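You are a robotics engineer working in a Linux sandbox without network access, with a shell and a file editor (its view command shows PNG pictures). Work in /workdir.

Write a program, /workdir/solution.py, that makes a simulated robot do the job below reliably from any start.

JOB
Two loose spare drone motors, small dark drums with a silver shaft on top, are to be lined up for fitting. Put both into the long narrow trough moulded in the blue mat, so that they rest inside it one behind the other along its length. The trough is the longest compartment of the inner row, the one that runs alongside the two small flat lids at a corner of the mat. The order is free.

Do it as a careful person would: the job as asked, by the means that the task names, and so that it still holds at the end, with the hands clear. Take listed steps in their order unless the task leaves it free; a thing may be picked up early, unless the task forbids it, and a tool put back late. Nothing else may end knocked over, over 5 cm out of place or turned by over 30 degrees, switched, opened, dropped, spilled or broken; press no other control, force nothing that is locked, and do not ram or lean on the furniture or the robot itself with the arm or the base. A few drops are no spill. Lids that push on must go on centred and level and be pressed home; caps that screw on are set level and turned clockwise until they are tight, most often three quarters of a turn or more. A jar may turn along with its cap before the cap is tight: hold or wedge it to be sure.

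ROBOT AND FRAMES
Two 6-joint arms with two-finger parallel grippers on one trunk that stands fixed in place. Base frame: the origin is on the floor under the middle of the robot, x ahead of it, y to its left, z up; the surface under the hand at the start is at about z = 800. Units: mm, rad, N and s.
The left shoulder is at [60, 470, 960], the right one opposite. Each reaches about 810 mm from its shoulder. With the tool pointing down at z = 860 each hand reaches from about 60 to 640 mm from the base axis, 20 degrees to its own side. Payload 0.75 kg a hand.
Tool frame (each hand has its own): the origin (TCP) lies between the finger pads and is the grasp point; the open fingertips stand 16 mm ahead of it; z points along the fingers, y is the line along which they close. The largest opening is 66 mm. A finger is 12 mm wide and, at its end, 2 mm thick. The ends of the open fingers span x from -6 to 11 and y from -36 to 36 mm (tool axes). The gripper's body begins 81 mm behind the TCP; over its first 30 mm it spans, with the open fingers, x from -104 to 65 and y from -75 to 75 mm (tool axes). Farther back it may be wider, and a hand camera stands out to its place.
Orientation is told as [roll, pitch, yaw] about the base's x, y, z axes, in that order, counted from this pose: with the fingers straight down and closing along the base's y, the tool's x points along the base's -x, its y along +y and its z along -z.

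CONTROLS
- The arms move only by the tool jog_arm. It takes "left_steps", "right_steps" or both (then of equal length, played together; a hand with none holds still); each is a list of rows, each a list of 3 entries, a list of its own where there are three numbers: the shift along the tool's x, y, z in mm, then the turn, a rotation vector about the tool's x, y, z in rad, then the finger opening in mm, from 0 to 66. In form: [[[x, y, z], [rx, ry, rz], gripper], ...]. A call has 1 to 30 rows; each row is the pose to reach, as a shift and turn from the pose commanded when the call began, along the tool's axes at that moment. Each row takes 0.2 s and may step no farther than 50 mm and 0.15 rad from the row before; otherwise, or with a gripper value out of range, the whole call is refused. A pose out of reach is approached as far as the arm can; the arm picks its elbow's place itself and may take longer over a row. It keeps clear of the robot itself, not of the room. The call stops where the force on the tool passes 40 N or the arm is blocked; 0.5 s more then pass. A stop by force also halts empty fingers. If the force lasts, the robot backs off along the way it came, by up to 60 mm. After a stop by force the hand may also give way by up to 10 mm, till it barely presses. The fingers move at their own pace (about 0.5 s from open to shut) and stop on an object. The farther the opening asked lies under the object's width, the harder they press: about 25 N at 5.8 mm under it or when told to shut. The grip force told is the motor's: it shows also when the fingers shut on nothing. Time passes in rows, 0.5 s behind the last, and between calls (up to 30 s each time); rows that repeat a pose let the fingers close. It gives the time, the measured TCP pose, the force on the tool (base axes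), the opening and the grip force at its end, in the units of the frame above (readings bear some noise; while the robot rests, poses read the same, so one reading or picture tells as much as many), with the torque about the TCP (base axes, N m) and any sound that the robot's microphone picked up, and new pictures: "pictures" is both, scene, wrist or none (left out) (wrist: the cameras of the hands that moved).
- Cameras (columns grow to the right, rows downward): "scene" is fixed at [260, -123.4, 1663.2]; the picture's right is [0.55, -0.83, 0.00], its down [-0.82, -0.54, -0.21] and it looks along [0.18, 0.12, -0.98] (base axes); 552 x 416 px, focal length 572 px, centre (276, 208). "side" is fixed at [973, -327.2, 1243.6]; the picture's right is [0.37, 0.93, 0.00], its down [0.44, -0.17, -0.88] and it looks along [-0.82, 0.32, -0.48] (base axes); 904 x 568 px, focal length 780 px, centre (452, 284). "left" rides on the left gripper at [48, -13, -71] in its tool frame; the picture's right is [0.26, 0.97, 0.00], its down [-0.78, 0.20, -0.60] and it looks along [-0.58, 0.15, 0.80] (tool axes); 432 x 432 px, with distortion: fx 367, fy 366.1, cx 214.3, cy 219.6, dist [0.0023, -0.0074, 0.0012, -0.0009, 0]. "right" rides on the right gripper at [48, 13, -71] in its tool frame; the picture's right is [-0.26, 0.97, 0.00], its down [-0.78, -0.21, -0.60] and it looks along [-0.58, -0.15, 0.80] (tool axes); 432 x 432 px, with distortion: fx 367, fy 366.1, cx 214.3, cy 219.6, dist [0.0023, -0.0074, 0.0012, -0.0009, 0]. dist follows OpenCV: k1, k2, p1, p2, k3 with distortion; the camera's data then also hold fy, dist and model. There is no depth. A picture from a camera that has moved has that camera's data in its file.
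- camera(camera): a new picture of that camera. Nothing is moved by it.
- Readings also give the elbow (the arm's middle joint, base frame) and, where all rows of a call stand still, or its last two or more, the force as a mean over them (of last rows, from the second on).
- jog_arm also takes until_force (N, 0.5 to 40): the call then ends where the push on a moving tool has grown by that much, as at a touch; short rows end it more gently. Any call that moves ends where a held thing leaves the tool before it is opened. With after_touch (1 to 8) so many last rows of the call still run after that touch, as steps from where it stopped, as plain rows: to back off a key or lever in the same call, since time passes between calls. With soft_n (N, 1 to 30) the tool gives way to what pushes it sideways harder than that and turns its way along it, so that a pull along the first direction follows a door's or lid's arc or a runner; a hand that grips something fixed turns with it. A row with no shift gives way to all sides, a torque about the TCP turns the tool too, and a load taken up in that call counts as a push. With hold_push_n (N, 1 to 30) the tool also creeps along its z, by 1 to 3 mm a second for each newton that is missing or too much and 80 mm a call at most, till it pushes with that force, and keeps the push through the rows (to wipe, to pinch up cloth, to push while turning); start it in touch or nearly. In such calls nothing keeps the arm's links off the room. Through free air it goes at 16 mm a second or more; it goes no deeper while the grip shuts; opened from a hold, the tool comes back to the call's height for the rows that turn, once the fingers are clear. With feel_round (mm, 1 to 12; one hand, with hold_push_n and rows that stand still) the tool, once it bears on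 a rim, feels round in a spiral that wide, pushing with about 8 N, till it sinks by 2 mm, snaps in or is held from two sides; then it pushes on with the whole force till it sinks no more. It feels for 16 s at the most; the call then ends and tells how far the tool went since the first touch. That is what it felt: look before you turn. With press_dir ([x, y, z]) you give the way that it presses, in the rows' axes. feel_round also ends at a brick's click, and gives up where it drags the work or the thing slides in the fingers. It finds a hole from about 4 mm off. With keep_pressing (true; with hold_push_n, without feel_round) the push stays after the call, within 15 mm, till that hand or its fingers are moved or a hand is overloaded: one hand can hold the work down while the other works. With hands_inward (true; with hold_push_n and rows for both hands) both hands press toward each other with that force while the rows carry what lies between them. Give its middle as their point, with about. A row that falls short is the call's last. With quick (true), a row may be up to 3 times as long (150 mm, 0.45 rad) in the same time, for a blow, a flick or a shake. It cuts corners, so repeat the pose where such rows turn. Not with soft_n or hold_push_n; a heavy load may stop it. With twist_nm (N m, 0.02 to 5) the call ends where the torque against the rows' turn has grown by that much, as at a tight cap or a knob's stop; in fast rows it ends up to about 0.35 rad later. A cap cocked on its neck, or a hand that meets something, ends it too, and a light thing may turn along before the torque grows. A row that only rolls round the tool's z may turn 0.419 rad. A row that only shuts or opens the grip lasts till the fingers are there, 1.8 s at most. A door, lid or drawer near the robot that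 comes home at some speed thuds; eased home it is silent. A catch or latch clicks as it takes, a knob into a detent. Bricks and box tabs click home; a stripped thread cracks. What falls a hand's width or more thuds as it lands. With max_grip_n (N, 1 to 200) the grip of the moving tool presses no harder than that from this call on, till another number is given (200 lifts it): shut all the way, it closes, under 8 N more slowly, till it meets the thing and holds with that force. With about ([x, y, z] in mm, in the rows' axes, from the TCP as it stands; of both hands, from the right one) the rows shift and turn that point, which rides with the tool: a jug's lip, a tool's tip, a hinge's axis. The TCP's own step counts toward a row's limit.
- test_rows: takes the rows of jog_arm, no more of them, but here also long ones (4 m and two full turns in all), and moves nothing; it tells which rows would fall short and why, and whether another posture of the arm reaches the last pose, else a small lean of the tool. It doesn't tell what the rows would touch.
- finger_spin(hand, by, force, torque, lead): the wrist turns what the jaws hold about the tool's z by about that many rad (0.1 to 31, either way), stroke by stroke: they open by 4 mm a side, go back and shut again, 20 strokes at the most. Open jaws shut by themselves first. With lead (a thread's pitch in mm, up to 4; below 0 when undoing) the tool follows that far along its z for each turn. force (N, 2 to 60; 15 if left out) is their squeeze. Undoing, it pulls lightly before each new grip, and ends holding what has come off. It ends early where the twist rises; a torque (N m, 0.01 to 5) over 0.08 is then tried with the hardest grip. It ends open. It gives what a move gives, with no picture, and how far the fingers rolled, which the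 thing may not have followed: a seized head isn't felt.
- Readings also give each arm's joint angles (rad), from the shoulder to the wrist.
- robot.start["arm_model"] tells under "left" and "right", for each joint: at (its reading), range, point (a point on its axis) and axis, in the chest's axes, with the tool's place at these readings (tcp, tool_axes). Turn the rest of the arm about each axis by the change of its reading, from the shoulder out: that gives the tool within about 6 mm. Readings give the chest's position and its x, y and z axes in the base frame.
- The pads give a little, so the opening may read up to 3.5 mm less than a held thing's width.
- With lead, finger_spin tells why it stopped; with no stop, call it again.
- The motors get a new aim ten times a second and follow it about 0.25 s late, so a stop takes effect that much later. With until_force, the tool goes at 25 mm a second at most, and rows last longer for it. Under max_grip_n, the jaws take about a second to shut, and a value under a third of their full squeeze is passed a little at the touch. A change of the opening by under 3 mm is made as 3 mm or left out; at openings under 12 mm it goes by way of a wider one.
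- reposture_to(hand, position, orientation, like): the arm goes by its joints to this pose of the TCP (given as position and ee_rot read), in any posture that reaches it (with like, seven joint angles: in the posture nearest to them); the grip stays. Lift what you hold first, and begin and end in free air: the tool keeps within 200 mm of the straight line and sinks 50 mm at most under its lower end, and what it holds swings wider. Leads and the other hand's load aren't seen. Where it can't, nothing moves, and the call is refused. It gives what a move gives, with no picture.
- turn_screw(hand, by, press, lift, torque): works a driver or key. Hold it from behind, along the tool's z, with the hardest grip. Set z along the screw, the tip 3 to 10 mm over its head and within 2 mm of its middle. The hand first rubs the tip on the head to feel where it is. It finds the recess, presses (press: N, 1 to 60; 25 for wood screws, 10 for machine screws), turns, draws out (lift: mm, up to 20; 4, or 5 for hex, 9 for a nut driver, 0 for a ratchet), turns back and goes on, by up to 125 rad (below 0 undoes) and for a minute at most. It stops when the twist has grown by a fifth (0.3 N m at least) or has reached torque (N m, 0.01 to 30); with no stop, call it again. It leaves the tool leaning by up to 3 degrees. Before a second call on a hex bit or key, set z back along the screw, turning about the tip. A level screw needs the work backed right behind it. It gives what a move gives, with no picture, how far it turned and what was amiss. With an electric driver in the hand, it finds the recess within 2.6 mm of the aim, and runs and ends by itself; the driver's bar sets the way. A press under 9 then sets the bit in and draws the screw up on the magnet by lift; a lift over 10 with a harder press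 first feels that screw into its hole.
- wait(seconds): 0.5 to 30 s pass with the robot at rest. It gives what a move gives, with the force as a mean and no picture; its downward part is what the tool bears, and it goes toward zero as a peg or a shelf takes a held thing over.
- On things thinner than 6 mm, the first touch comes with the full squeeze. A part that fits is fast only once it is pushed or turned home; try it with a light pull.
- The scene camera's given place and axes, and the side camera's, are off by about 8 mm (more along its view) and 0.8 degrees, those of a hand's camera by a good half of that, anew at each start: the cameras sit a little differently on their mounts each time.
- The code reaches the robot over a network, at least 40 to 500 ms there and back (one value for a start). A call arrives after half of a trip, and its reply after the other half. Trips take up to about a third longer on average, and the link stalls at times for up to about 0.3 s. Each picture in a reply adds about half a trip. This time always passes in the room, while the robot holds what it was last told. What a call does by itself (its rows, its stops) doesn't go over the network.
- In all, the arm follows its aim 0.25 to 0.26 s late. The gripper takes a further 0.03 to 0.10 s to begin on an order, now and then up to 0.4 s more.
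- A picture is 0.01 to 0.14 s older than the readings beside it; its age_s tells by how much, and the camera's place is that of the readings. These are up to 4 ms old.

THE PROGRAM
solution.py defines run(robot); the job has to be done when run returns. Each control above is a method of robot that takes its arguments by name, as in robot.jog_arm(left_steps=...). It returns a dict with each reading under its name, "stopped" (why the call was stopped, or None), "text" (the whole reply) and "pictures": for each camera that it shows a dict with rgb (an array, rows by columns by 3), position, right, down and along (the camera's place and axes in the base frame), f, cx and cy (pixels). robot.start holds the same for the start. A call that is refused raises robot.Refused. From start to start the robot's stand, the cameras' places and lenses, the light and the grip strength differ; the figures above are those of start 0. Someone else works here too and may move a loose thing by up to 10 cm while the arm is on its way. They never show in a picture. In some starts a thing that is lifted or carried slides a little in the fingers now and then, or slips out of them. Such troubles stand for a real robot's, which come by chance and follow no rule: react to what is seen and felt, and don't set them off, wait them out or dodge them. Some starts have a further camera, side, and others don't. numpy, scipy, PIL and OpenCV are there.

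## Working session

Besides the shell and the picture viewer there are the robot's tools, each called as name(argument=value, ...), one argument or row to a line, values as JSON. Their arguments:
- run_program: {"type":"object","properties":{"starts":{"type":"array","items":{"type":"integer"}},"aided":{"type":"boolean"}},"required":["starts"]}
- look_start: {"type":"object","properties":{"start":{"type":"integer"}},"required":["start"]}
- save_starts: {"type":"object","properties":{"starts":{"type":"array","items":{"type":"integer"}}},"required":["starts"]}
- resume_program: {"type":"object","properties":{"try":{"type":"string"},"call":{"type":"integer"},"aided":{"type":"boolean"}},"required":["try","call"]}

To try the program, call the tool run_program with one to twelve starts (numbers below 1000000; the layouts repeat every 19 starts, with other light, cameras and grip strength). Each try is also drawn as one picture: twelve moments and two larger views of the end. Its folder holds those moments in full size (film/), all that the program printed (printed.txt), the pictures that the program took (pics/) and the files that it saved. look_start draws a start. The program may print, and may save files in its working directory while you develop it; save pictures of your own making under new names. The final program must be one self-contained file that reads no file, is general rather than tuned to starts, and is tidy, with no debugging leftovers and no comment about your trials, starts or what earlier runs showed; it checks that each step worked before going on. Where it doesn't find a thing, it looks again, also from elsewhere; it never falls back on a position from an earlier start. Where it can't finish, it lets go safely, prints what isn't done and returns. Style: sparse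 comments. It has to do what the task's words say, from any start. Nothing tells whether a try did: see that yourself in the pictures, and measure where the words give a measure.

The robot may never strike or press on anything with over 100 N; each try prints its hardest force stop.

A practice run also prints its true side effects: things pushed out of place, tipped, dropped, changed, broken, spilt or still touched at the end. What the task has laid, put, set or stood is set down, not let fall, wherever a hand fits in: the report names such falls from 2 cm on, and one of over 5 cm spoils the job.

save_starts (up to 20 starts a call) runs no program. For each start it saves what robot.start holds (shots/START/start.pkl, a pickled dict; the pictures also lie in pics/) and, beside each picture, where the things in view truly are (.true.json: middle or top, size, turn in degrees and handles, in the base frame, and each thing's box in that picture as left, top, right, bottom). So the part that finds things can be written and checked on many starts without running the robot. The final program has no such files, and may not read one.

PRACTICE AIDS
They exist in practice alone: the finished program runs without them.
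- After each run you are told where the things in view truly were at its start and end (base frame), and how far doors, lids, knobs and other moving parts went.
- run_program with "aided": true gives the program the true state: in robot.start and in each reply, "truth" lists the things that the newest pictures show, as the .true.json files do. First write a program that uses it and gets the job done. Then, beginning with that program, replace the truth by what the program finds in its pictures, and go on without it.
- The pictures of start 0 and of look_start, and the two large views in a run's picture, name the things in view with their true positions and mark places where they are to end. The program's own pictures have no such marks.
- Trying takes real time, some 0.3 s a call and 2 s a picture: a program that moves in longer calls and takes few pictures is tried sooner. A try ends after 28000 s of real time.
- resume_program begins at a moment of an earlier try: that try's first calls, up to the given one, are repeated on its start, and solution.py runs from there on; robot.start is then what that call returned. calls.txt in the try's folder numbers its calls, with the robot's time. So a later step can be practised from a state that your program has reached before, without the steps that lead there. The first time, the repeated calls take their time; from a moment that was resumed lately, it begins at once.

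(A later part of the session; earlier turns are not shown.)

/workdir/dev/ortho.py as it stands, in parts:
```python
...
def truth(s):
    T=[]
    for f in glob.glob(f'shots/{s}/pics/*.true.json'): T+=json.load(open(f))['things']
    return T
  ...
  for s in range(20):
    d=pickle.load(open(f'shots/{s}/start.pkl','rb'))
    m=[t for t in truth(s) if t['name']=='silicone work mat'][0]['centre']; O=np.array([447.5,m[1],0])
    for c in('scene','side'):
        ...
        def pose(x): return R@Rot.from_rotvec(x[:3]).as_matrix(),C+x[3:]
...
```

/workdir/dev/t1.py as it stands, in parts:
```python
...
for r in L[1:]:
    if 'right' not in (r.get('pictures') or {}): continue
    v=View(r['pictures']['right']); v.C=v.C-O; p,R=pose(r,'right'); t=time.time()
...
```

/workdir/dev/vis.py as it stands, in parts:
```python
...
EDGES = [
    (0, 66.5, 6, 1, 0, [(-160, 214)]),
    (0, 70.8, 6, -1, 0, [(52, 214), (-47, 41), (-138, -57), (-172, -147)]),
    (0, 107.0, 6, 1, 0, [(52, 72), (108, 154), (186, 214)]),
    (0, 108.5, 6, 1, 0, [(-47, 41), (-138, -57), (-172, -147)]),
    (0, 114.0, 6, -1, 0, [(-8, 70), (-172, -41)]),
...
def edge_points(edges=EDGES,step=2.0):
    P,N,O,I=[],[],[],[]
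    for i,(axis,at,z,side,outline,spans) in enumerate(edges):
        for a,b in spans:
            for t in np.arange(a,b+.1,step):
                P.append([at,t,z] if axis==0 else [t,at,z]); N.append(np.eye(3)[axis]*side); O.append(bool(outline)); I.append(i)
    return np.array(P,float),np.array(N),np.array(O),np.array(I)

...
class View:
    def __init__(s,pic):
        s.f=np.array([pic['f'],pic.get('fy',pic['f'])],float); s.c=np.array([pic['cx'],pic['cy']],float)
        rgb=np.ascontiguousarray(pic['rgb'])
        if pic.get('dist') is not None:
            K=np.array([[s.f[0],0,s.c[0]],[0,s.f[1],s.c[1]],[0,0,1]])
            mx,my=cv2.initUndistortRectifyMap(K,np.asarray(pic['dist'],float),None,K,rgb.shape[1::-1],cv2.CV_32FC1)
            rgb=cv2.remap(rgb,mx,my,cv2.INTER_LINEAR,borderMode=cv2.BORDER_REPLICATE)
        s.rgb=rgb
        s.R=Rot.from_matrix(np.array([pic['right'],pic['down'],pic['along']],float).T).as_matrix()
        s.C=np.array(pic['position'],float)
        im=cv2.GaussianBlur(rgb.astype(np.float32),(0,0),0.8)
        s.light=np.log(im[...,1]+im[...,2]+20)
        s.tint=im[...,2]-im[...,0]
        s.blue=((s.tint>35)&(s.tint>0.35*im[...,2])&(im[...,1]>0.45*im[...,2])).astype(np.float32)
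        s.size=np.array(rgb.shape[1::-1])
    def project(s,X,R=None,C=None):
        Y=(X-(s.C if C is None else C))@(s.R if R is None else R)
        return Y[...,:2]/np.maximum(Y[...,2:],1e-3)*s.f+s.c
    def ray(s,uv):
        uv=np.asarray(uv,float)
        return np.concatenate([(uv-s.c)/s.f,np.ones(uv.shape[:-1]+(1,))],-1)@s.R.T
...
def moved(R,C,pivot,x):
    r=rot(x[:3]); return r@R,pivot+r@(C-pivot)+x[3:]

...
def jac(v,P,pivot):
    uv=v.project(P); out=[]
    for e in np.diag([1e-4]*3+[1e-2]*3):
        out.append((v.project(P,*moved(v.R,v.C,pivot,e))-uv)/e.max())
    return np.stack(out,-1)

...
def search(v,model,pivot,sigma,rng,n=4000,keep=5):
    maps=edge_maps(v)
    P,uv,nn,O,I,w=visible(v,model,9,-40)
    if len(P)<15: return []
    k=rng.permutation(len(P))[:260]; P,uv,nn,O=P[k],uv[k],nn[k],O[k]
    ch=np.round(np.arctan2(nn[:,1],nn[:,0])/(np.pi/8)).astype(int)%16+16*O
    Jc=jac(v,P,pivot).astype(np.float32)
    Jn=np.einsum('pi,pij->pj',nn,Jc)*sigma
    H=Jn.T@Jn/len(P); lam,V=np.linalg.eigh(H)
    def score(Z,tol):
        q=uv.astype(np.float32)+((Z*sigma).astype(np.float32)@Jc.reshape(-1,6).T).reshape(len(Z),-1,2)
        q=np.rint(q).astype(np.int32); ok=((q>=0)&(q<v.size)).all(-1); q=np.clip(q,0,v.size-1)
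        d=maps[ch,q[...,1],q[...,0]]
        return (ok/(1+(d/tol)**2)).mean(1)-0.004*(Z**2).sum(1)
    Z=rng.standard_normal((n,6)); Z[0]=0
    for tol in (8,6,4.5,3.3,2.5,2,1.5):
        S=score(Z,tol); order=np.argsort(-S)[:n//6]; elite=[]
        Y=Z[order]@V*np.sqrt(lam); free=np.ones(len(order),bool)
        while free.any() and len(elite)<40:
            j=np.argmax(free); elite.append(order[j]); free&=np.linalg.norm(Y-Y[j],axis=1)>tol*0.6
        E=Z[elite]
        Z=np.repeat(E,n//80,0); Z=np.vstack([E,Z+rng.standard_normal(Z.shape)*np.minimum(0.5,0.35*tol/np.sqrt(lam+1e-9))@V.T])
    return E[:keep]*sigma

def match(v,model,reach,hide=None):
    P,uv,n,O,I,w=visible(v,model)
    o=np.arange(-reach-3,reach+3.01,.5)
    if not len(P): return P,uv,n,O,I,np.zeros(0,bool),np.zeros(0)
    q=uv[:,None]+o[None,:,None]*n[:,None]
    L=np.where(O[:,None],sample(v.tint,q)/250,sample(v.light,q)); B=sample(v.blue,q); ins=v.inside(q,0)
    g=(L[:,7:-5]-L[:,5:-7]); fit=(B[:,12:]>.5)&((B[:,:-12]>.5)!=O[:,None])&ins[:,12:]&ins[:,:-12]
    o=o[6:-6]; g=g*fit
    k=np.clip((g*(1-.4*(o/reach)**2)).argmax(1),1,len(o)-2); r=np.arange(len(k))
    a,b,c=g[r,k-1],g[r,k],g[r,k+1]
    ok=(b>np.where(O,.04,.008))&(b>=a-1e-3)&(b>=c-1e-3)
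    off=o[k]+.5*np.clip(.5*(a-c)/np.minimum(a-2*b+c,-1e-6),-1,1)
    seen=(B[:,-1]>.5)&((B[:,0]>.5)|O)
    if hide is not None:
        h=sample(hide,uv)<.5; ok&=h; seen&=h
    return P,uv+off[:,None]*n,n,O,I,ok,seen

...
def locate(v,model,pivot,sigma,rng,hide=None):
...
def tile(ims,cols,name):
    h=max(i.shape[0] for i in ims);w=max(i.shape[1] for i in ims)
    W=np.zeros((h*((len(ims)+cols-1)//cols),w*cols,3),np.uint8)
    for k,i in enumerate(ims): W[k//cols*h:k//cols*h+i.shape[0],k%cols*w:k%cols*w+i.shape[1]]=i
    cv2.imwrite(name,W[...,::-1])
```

View /workdir/m0.png

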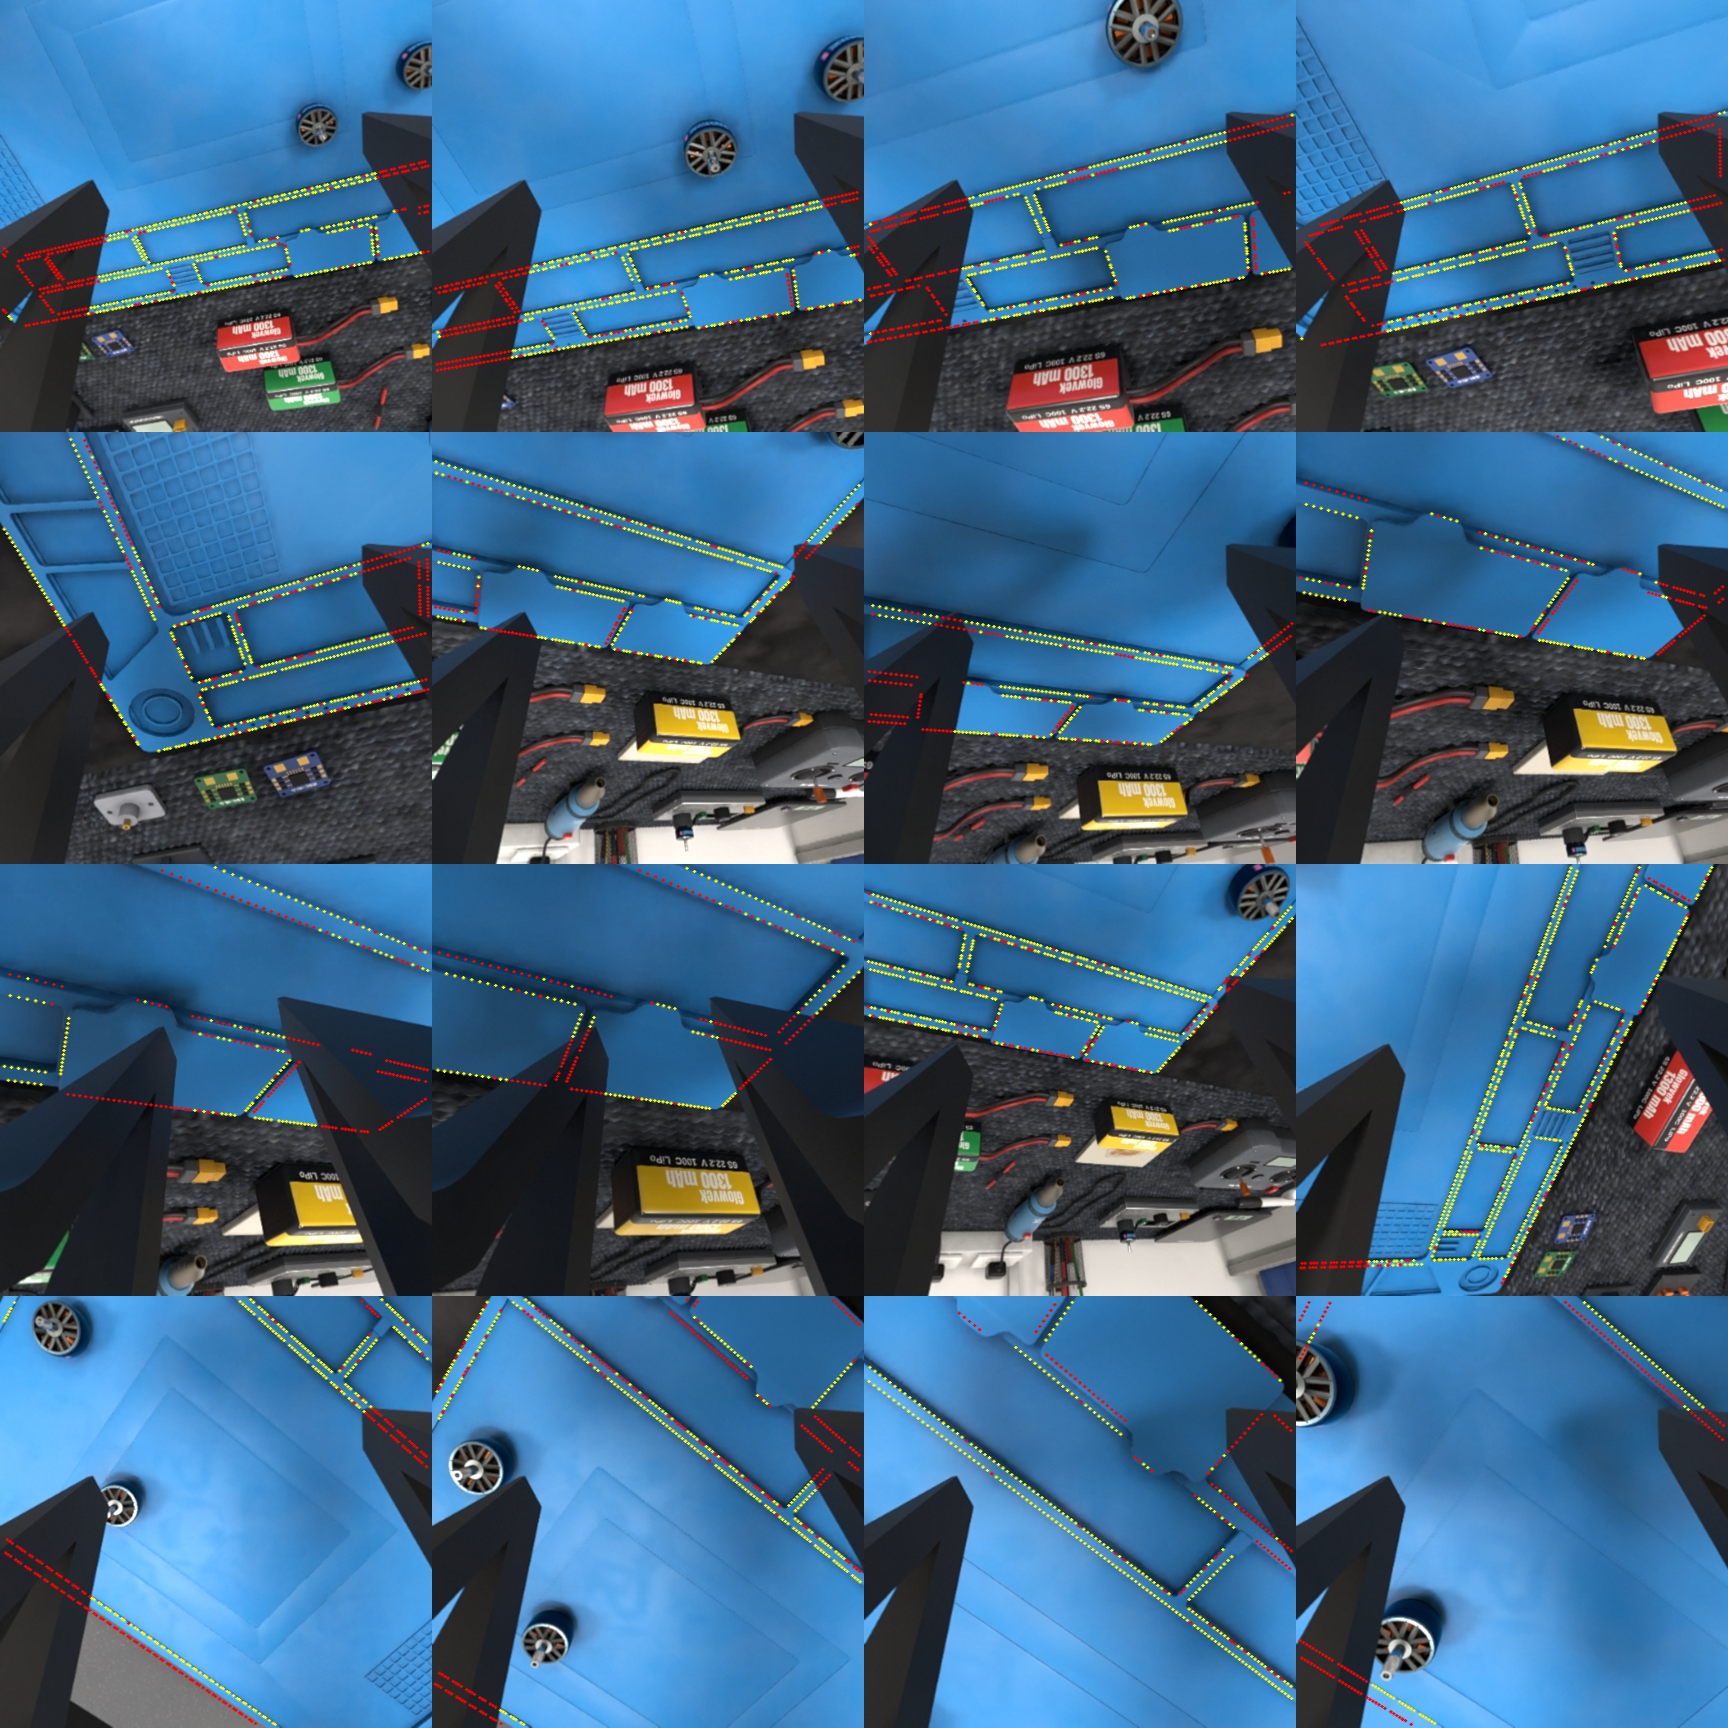

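```bash
cd /workdir; python3 - <<'E'
import re
s=open('dev/vis.py').read()
s=s.replace("""    k=np.clip((g*(1-.4*(o/reach)**2)).argmax(1),1,len(o)-2); r=np.arange(len(k))
    a,b,c=g[r,k-1],g[r,k],g[r,k+1]
    ok=(b>np.where(O,.04,.008))&(b>=a-1e-3)&(b>=c-1e-3)
""","""    peak=(g[:,1:-1]>=g[:,:-2])&(g[:,1:-1]>=g[:,2:])&fit[:,:-2]&fit[:,2:]
    k=(g[:,1:-1]*peak*(1-.4*(o[1:-1]/reach)**2)).argmax(1)+1; r=np.arange(len(k))
    a,b,c=g[r,k-1],g[r,k],g[r,k+1]
    ok=(b>np.where(O,.04,.006))&peak[r,k-1]
""")
s=s.replace("g=(L[:,7:-5]-L[:,5:-7]);","g=(L[:,8:-4]-L[:,4:-8])/2;").replace("; g=g*fit\n","\n")
open('dev/vis.py','w').write(s)
E
cat > dev/ba.py <<'E'
import sys,time,glob,json; sys.path.insert(0,'dev')
from vis import *; from base import *; from ortho import truth
np.set_printoptions(precision=2,suppress=True,linewidth=200)
M=edge_points(); rng=np.random.default_rng(0); V=[]
def add(pic,O,piv,sig):
    v=View(pic); v.C=v.C-O; piv=np.array([0,100,0.]) if piv is None else piv-O
    x,n,fr,cov=locate(v,M,piv,sig,rng)
    if n>120 and fr>.5: V.append(v)
for f in sys.argv[1:]:
    L=pickle.load(open(f,'rb'))
    O=np.array([447.5,[t for t in L[0]['truth'] if t['name']=='silicone work mat'][0]['centre'][1] if isinstance(L[0]['truth'],list) else -225,800])
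    for r in L[1:]:
        for h in('left','right'):
            if h in (r.get('pictures') or {}): add(r['pictures'][h],O,pose(r,h)[0],np.array([.04]*3+[7]*3))
for s in range(20):
    d=pickle.load(open(f'shots/{s}/start.pkl','rb'))
    O=np.array([447.5,[t for t in truth(s) if t['name']=='silicone work mat'][0]['centre'][1],800])
    add(d['pictures']['right'],O,pose(d,'right')[0],np.array([.04]*3+[7]*3))
    for c in('side',): add(d['pictures'][c],O,d['pictures'][c]['position'],np.array([.012]*3+[9]*3))
print(len(V))
E=[list(e) for e in EDGES]; ne=len(E); E0=np.array([[e[1],e[2]] for e in E]).ravel()
for it,reach in enumerate([5,4,4,3,3,2.5,2.5,2,2]):
    M=edge_points(E); H=np.zeros((2*ne,2*ne)); b=np.zeros(2*ne); keep=[]; cnt=np.zeros(ne); rs=[]
    for v in V:
        P,tg,n,O,I,ok,seen=match(v,M,reach)
        uv=v.project(P); r=((tg-uv)*n).sum(1); Jp=np.einsum('pi,pij->pj',n,jac(v,P,v.C)); Jm=np.zeros((len(P),2*ne)); k=np.arange(len(P))
        ax=np.eye(3)[[E[i][0] for i in I]]
        Jm[k,2*I]=((v.project(P+.01*ax)-uv)*n).sum(1)/.01; Jm[k,2*I+1]=((v.project(P+[0,0,.01])-uv)*n).sum(1)/.01*(P[:,2]>.5)
        W=ok/(1+(r/(reach/3))**2)*.3
        A=np.linalg.inv(Jp.T@(Jp*W[:,None])+np.diag([1e3]*3+[.02]*3)); B=Jp.T@(Jm*W[:,None]); bp=Jp.T@(W*r)
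        H+=Jm.T@(Jm*W[:,None])-B.T@A@B; b+=Jm.T@(W*r)-B.T@A@bp; keep.append((A,B,bp)); cnt+=np.bincount(I,ok,ne); rs+=list(r[ok])
    cur=np.array([[e[1],e[2]] for e in E]).ravel(); w=np.tile([.3,1.],ne); tgt=E0.copy()
    for i,e in enumerate(EDGES):
        if e[4] and abs(e[1]) in(152.5,225): w[2*i]=300
        if i in(0,1): w[2*i+1]=1000
    d=np.linalg.solve(H+np.diag(w),b+w*(tgt-cur))
    for i in range(ne): E[i][1]+=d[2*i];E[i][2]+=d[2*i+1]
    for v,(A,B,bp) in zip(V,keep): v.R,v.C=moved(v.R,v.C,v.C,A@(bp-B@d))
    print(it,np.median(np.abs(rs)),len(rs))
sd=np.sqrt(np.diag(np.linalg.inv(H+np.diag(w))))
for i,e in enumerate(E): print(f'    ({e[0]}, {e[1]:.1f}, {e[2]:.1f}, {e[3]}, {e[4]}, {e[5]}),  # {EDGES[i][1]} {int(cnt[i])} {sd[2*i:2*i+2]}')
pickle.dump((E,V),open('ba.pkl','wb'))
E
python3 -c "
import pickle;L=pickle.load(open('runs/002_start0/log.pkl','rb'));print(type(L[0]['truth']),str(L[3]['truth'])[:400])"
time python3 dev/ba.py runs/002_start0/log.pkl
```

```text
<class 'list'> [{'name': 'spare motor', 'centre': [440.0, -40.0, 804.0], 'size': [26.0, 26.0, 3.0], 'yaw': -90.0, 'tilt': 0, 'foot_top_z': [802.0, 805.0]}, {'name': 'long mat tray', 'top': [536.0, -92.0, 802.0], 'size': [166.0, 36.0], 'yaw': -90.0}, {'name': 'spare motor', 'centre': [460.0, -110.0, 804.0], 'size': [26.0, 26.0, 3.0], 'yaw': -90.0, 'tilt': 0, 'foot_top_z': [802.0, 805.0]}, {'name': "spare motor's 
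54
0 0.3273513011456214 30343
1 0.15753385407169931 30224
2 0.15171121023119727 30281
3 0.1495863642967938 30021
4 0.14576418670954316 29980
5 0.14348670812991127 29883
6 0.14110551743741104 29869
7 0.1389589829331665 29712
8 0.13635268040326826 29696
    (0, 65.9, 6.0, 1, 0, [(-160, 214)]),  # 66.5 3357 [0.14 0.03]
    (0, 70.7, 6.0, -1, 0, [(52, 214), (-47, 41), (-138, -57), (-172, -147)]),  # 70.8 3651 [0.14 0.03]
    (0, 107.8, 5.8, 1, 0, [(52, 72), (108, 154), (186, 214)]),  # 107.0 923 [0.16 0.09]
    (0, 107.9, 5.9, 1, 0, [(-47, 41), (-138, -57), (-172, -147)]),  # 108.5 1747 [0.15 0.08]
    (0, 113.6, 5.9, -1, 0, [(-8, 70), (-172, -41)]),  # 114.0 1941 [0.15 0.08]
    (0, 144.8, 5.9, 1, 0, [(-8, 70), (-172, -41)]),  # 145.0 1727 [0.17 0.11]
    (0, 110.8, 8.6, 1, 0, [(110, 144), (185, 219)]),  # 111.5 599 [0.17 0.11]
    (0, 103.8, 8.4, 1, 0, [(91, 100), (166, 175)]),  # 104.0 175 [0.19 0.18]
    (0, -146.2, 3.0, -1, 0, [(-170, 212)]),  # -143.0 1960 [0.09 0.24]
    (1, 218.9, 5.0, 1, 0, [(74, 104)]),  # 218.0 181 [0.23 0.24]
    (1, 219.7, 2.2, 1, 0, [(-138, 60)]),  # 218.0 659 [0.17 0.21]
    (1, 48.1, 5.6, -1, 0, [(74, 99)]),  # 48.7 289 [0.21 0.24]
    (1, 43.4, 5.6, 1, 0, [(74, 99)]),  # 44.0 254 [0.21 0.26]
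    (1, -51.2, 5.9, -1, 0, [(74, 105)]),  # -50.3 308 [0.21 0.25]
    (1, -54.9, 5.9, 1, 0, [(74, 105)]),  # -54.0 252 [0.21 0.29]
    (1, -141.4, 5.9, -1, 0, [(74, 105)]),  # -140.7 216 [0.25 0.36]
    (1, -145.1, 6.7, 1, 0, [(74, 105)]),  # -144.3 196 [0.27 0.42]
    (1, -175.5, 6.0, -1, 0, [(-138, 58), (74, 105), (117, 142)]),  # -175.0 1570 [0.14 0.27]
    (1, -180.9, 6.4, 1, 0, [(-138, 65)]),  # -180.0 991 [0.15 0.3 ]
    (1, 150.4, 8.3, 1, 0, [(115, 150)]),  # 151.0 332 [0.2  0.21]
    (1, 147.7, 8.5, -1, 0, [(115, 150)]),  # 147.0 337 [0.2  0.22]
    (1, 74.7, 8.5, 1, 0, [(116, 143)]),  # 74.7 319 [0.22 0.23]
    (1, -11.0, 5.9, -1, 0, [(117, 142)]),  # -10.3 245 [0.23 0.26]
    (1, -39.1, 5.9, 1, 0, [(117, 142)]),  # -37.7 161 [0.24 0.31]
    (0, 152.5, 6.6, -1, 1, [(-215, 70)]),  # 152.5 1790 [0.06 0.22]
    (0, 153.5, 9.6, -1, 1, [(78, 144), (154, 219)]),  # 153.5 765 [0.27 0.25]
    (0, -152.5, 3.2, 1, 1, [(-170, 215)]),  # -152.5 2315 [0.06 0.26]
    (1, 225.0, 3.5, -1, 1, [(-143, 60)]),  # 225.0 916 [0.06 0.29]
    (1, 225.0, 6.1, -1, 1, [(70, 108)]),  # 225.0 221 [0.06 0.31]
    (1, 224.8, 7.3, -1, 1, [(116, 150)]),  # 223.0 184 [0.35 0.39]
    (1, -225.0, 7.1, 1, 1, [(-143, 143)]),  # -225.0 1115 [0.06 0.31]
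real	0m25.483s
user	0m38.714s
sys	0m2.706s
```

```bash
cd /workdir; python3 - <<'E'
import cv2,numpy as np
def crop(f,x,y,w=140,s=3):
    im=cv2.imread(f); c=im[y:y+w,x:x+w]; c=(255*(c/255.)**.7).astype(np.uint8)
    return cv2.resize(c,None,fx=s,fy=s,interpolation=cv2.INTER_CUBIC)
p='runs/002_start0/pics/%s_right.png'
a=[crop(p%'055',20,150),crop(p%'055',292,80),crop(p%'023',90,130),crop(p%'023',250,100)]
b=[crop(p%'055',50,270),crop(p%'055',0,20),crop(p%'006',210,80),crop(p%'043',292,0)]
cv2.imwrite('m0.png',np.vstack([np.hstack(a),np.hstack(b)]))
for n,pts in (('023',[(100,240),(330,170),(215,130),(150,120),(215,60)]),('055',[(115,320),(115,295),(150,330),(130,350),(250,200)])):
    im=cv2.imread(p%n)[...,::-1]
    print([im[y,x].tolist() for x,y in pts])
E
```

```text
[[20, 27, 35], [27, 43, 60], [41, 102, 153], [22, 61, 93], [47, 110, 166]]
[[2, 23, 49], [66, 103, 143], [75, 115, 160], [22, 10, 5], [52, 120, 178]]
```

View /workdir/m0.png

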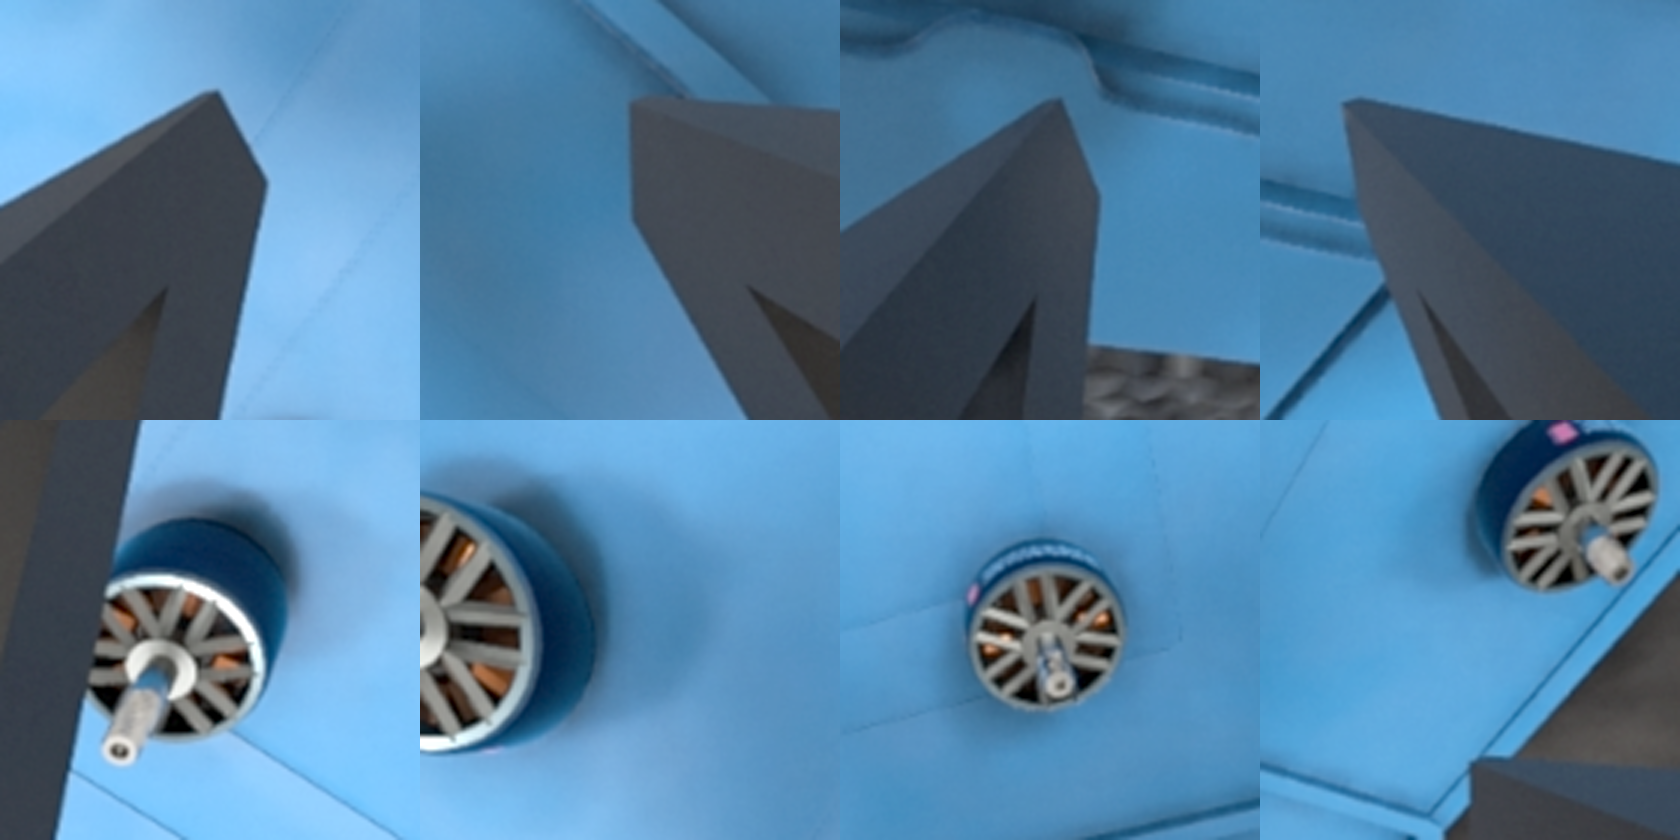

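```bash
cd /workdir; cat > dev/t2.py <<'E'
import sys; sys.path.insert(0,'dev')
from vis import *; from base import *
from scipy.optimize import least_squares
np.set_printoptions(precision=2,suppress=True,linewidth=200)
L=pickle.load(open('runs/002_start0/log.pkl','rb'))
for i in (0,3,19,45):
    r=L[i]; v=View(r['pictures']['right']); p,R=pose(r,'right')
    print(R.T@(v.C-p),np.round((R.T@v.R).T,3).tolist())
v.C=R.T@(v.C-p); v.R=R.T@v.R
def tri(obs):
    f=lambda X:np.concatenate([v.project(X+[0,y,0])-uv for y,uv in obs])
    s=least_squares(f,[0,0,16.]); print(s.x,s.fun); return s.x
A=tri([(-33,(92,180)),(33,(362,113.7)),(-14,(163,162.3)),(14,(277,134))])
B=tri([(-33,(109,211)),(33,(362.3,152.7)),(-14,(176.3,194.3))])
def pl(uv,y):
    d=v.ray(uv); return v.C+d*(y+A[1]-v.C[1])/d[1]
c=lambda x,y,ox,oy:(x/3+ox-.33,y/3+oy-.33)
print('far edge',pl(c(222,419,20,150),-33),pl(c(328,419,292,80),33))
print('near inner edge',pl(c(0,270,20,150),-33),pl(c(419,178,292,80),33))
print('slot',pl(c(167,287,20,150),-33),pl(c(329,286,292,80),33))
# outer edge: intersect the planes of several openings
def plane(a,b,y,sg):
    n=np.cross(v.ray(a),v.ray(b)); n/=np.linalg.norm(n); C=v.C-[0,y+A[1],0]
    n=n*[1,sg,1]; C=C*[1,sg,1]; return n,n@C
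P=[plane(c(205,95,20,150),c(0,205,20,150),-33,-1),plane(c(230,98,292,80),c(419,108,292,80),33,1),plane(c(205,104,90,130),c(0,232,90,130),-14,-1),plane(c(100,97,250,100),c(419,163,250,100),14,1)]
for z in(A[2],A[2]-10,A[2]-20):
    Mx=np.array([n[:2] for n,d in P]);b=np.array([d-n[2]*z for n,d in P]); x=np.linalg.lstsq(Mx,b,rcond=None)[0]; print('outer',x,z,Mx@x-b)
E
python3 dev/t2.py
```

```text
[ 47.8   13.96 -71.2 ] [[-0.254, 0.967, 0.0], [-0.776, -0.204, -0.597], [-0.577, -0.152, 0.803]]
[ 48.51  14.05 -71.33] [[-0.256, 0.967, -0.0], [-0.775, -0.205, -0.598], [-0.578, -0.152, 0.802]]
[ 47.59  13.75 -70.97] [[-0.254, 0.967, 0.0], [-0.776, -0.204, -0.597], [-0.578, -0.152, 0.802]]
[ 48.86  11.9  -70.82] [[-0.255, 0.967, 0.0], [-0.776, -0.204, -0.596], [-0.576, -0.152, 0.803]]
[11.47  3.17  9.2 ] [-0.45 -0.74 -0.18  0.46  0.13 -0.28  0.48  0.48]
[1.4  3.19 9.57] [-0.16 -0.92  0.08  0.29  0.06  0.58]
far edge [ -3.69 -29.83 -14.29] [ -1.49  36.17 -13.49]
near inner edge [ 18.98 -29.83 -23.28] [ 19.82  36.17 -22.05]
slot [  6.96 -29.83 -11.19] [  8.26  36.17 -12.72]
outer [10.57  3.69] 9.203425716234456 [ 0.06  0.21  0.13 -0.01]
outer [13.12  7.01] -0.7965742837655441 [ 0.08  0.22  0.11 -0.02]
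outer [15.68 10.33] -10.796574283765544 [ 0.1   0.23  0.09 -0.03]
```

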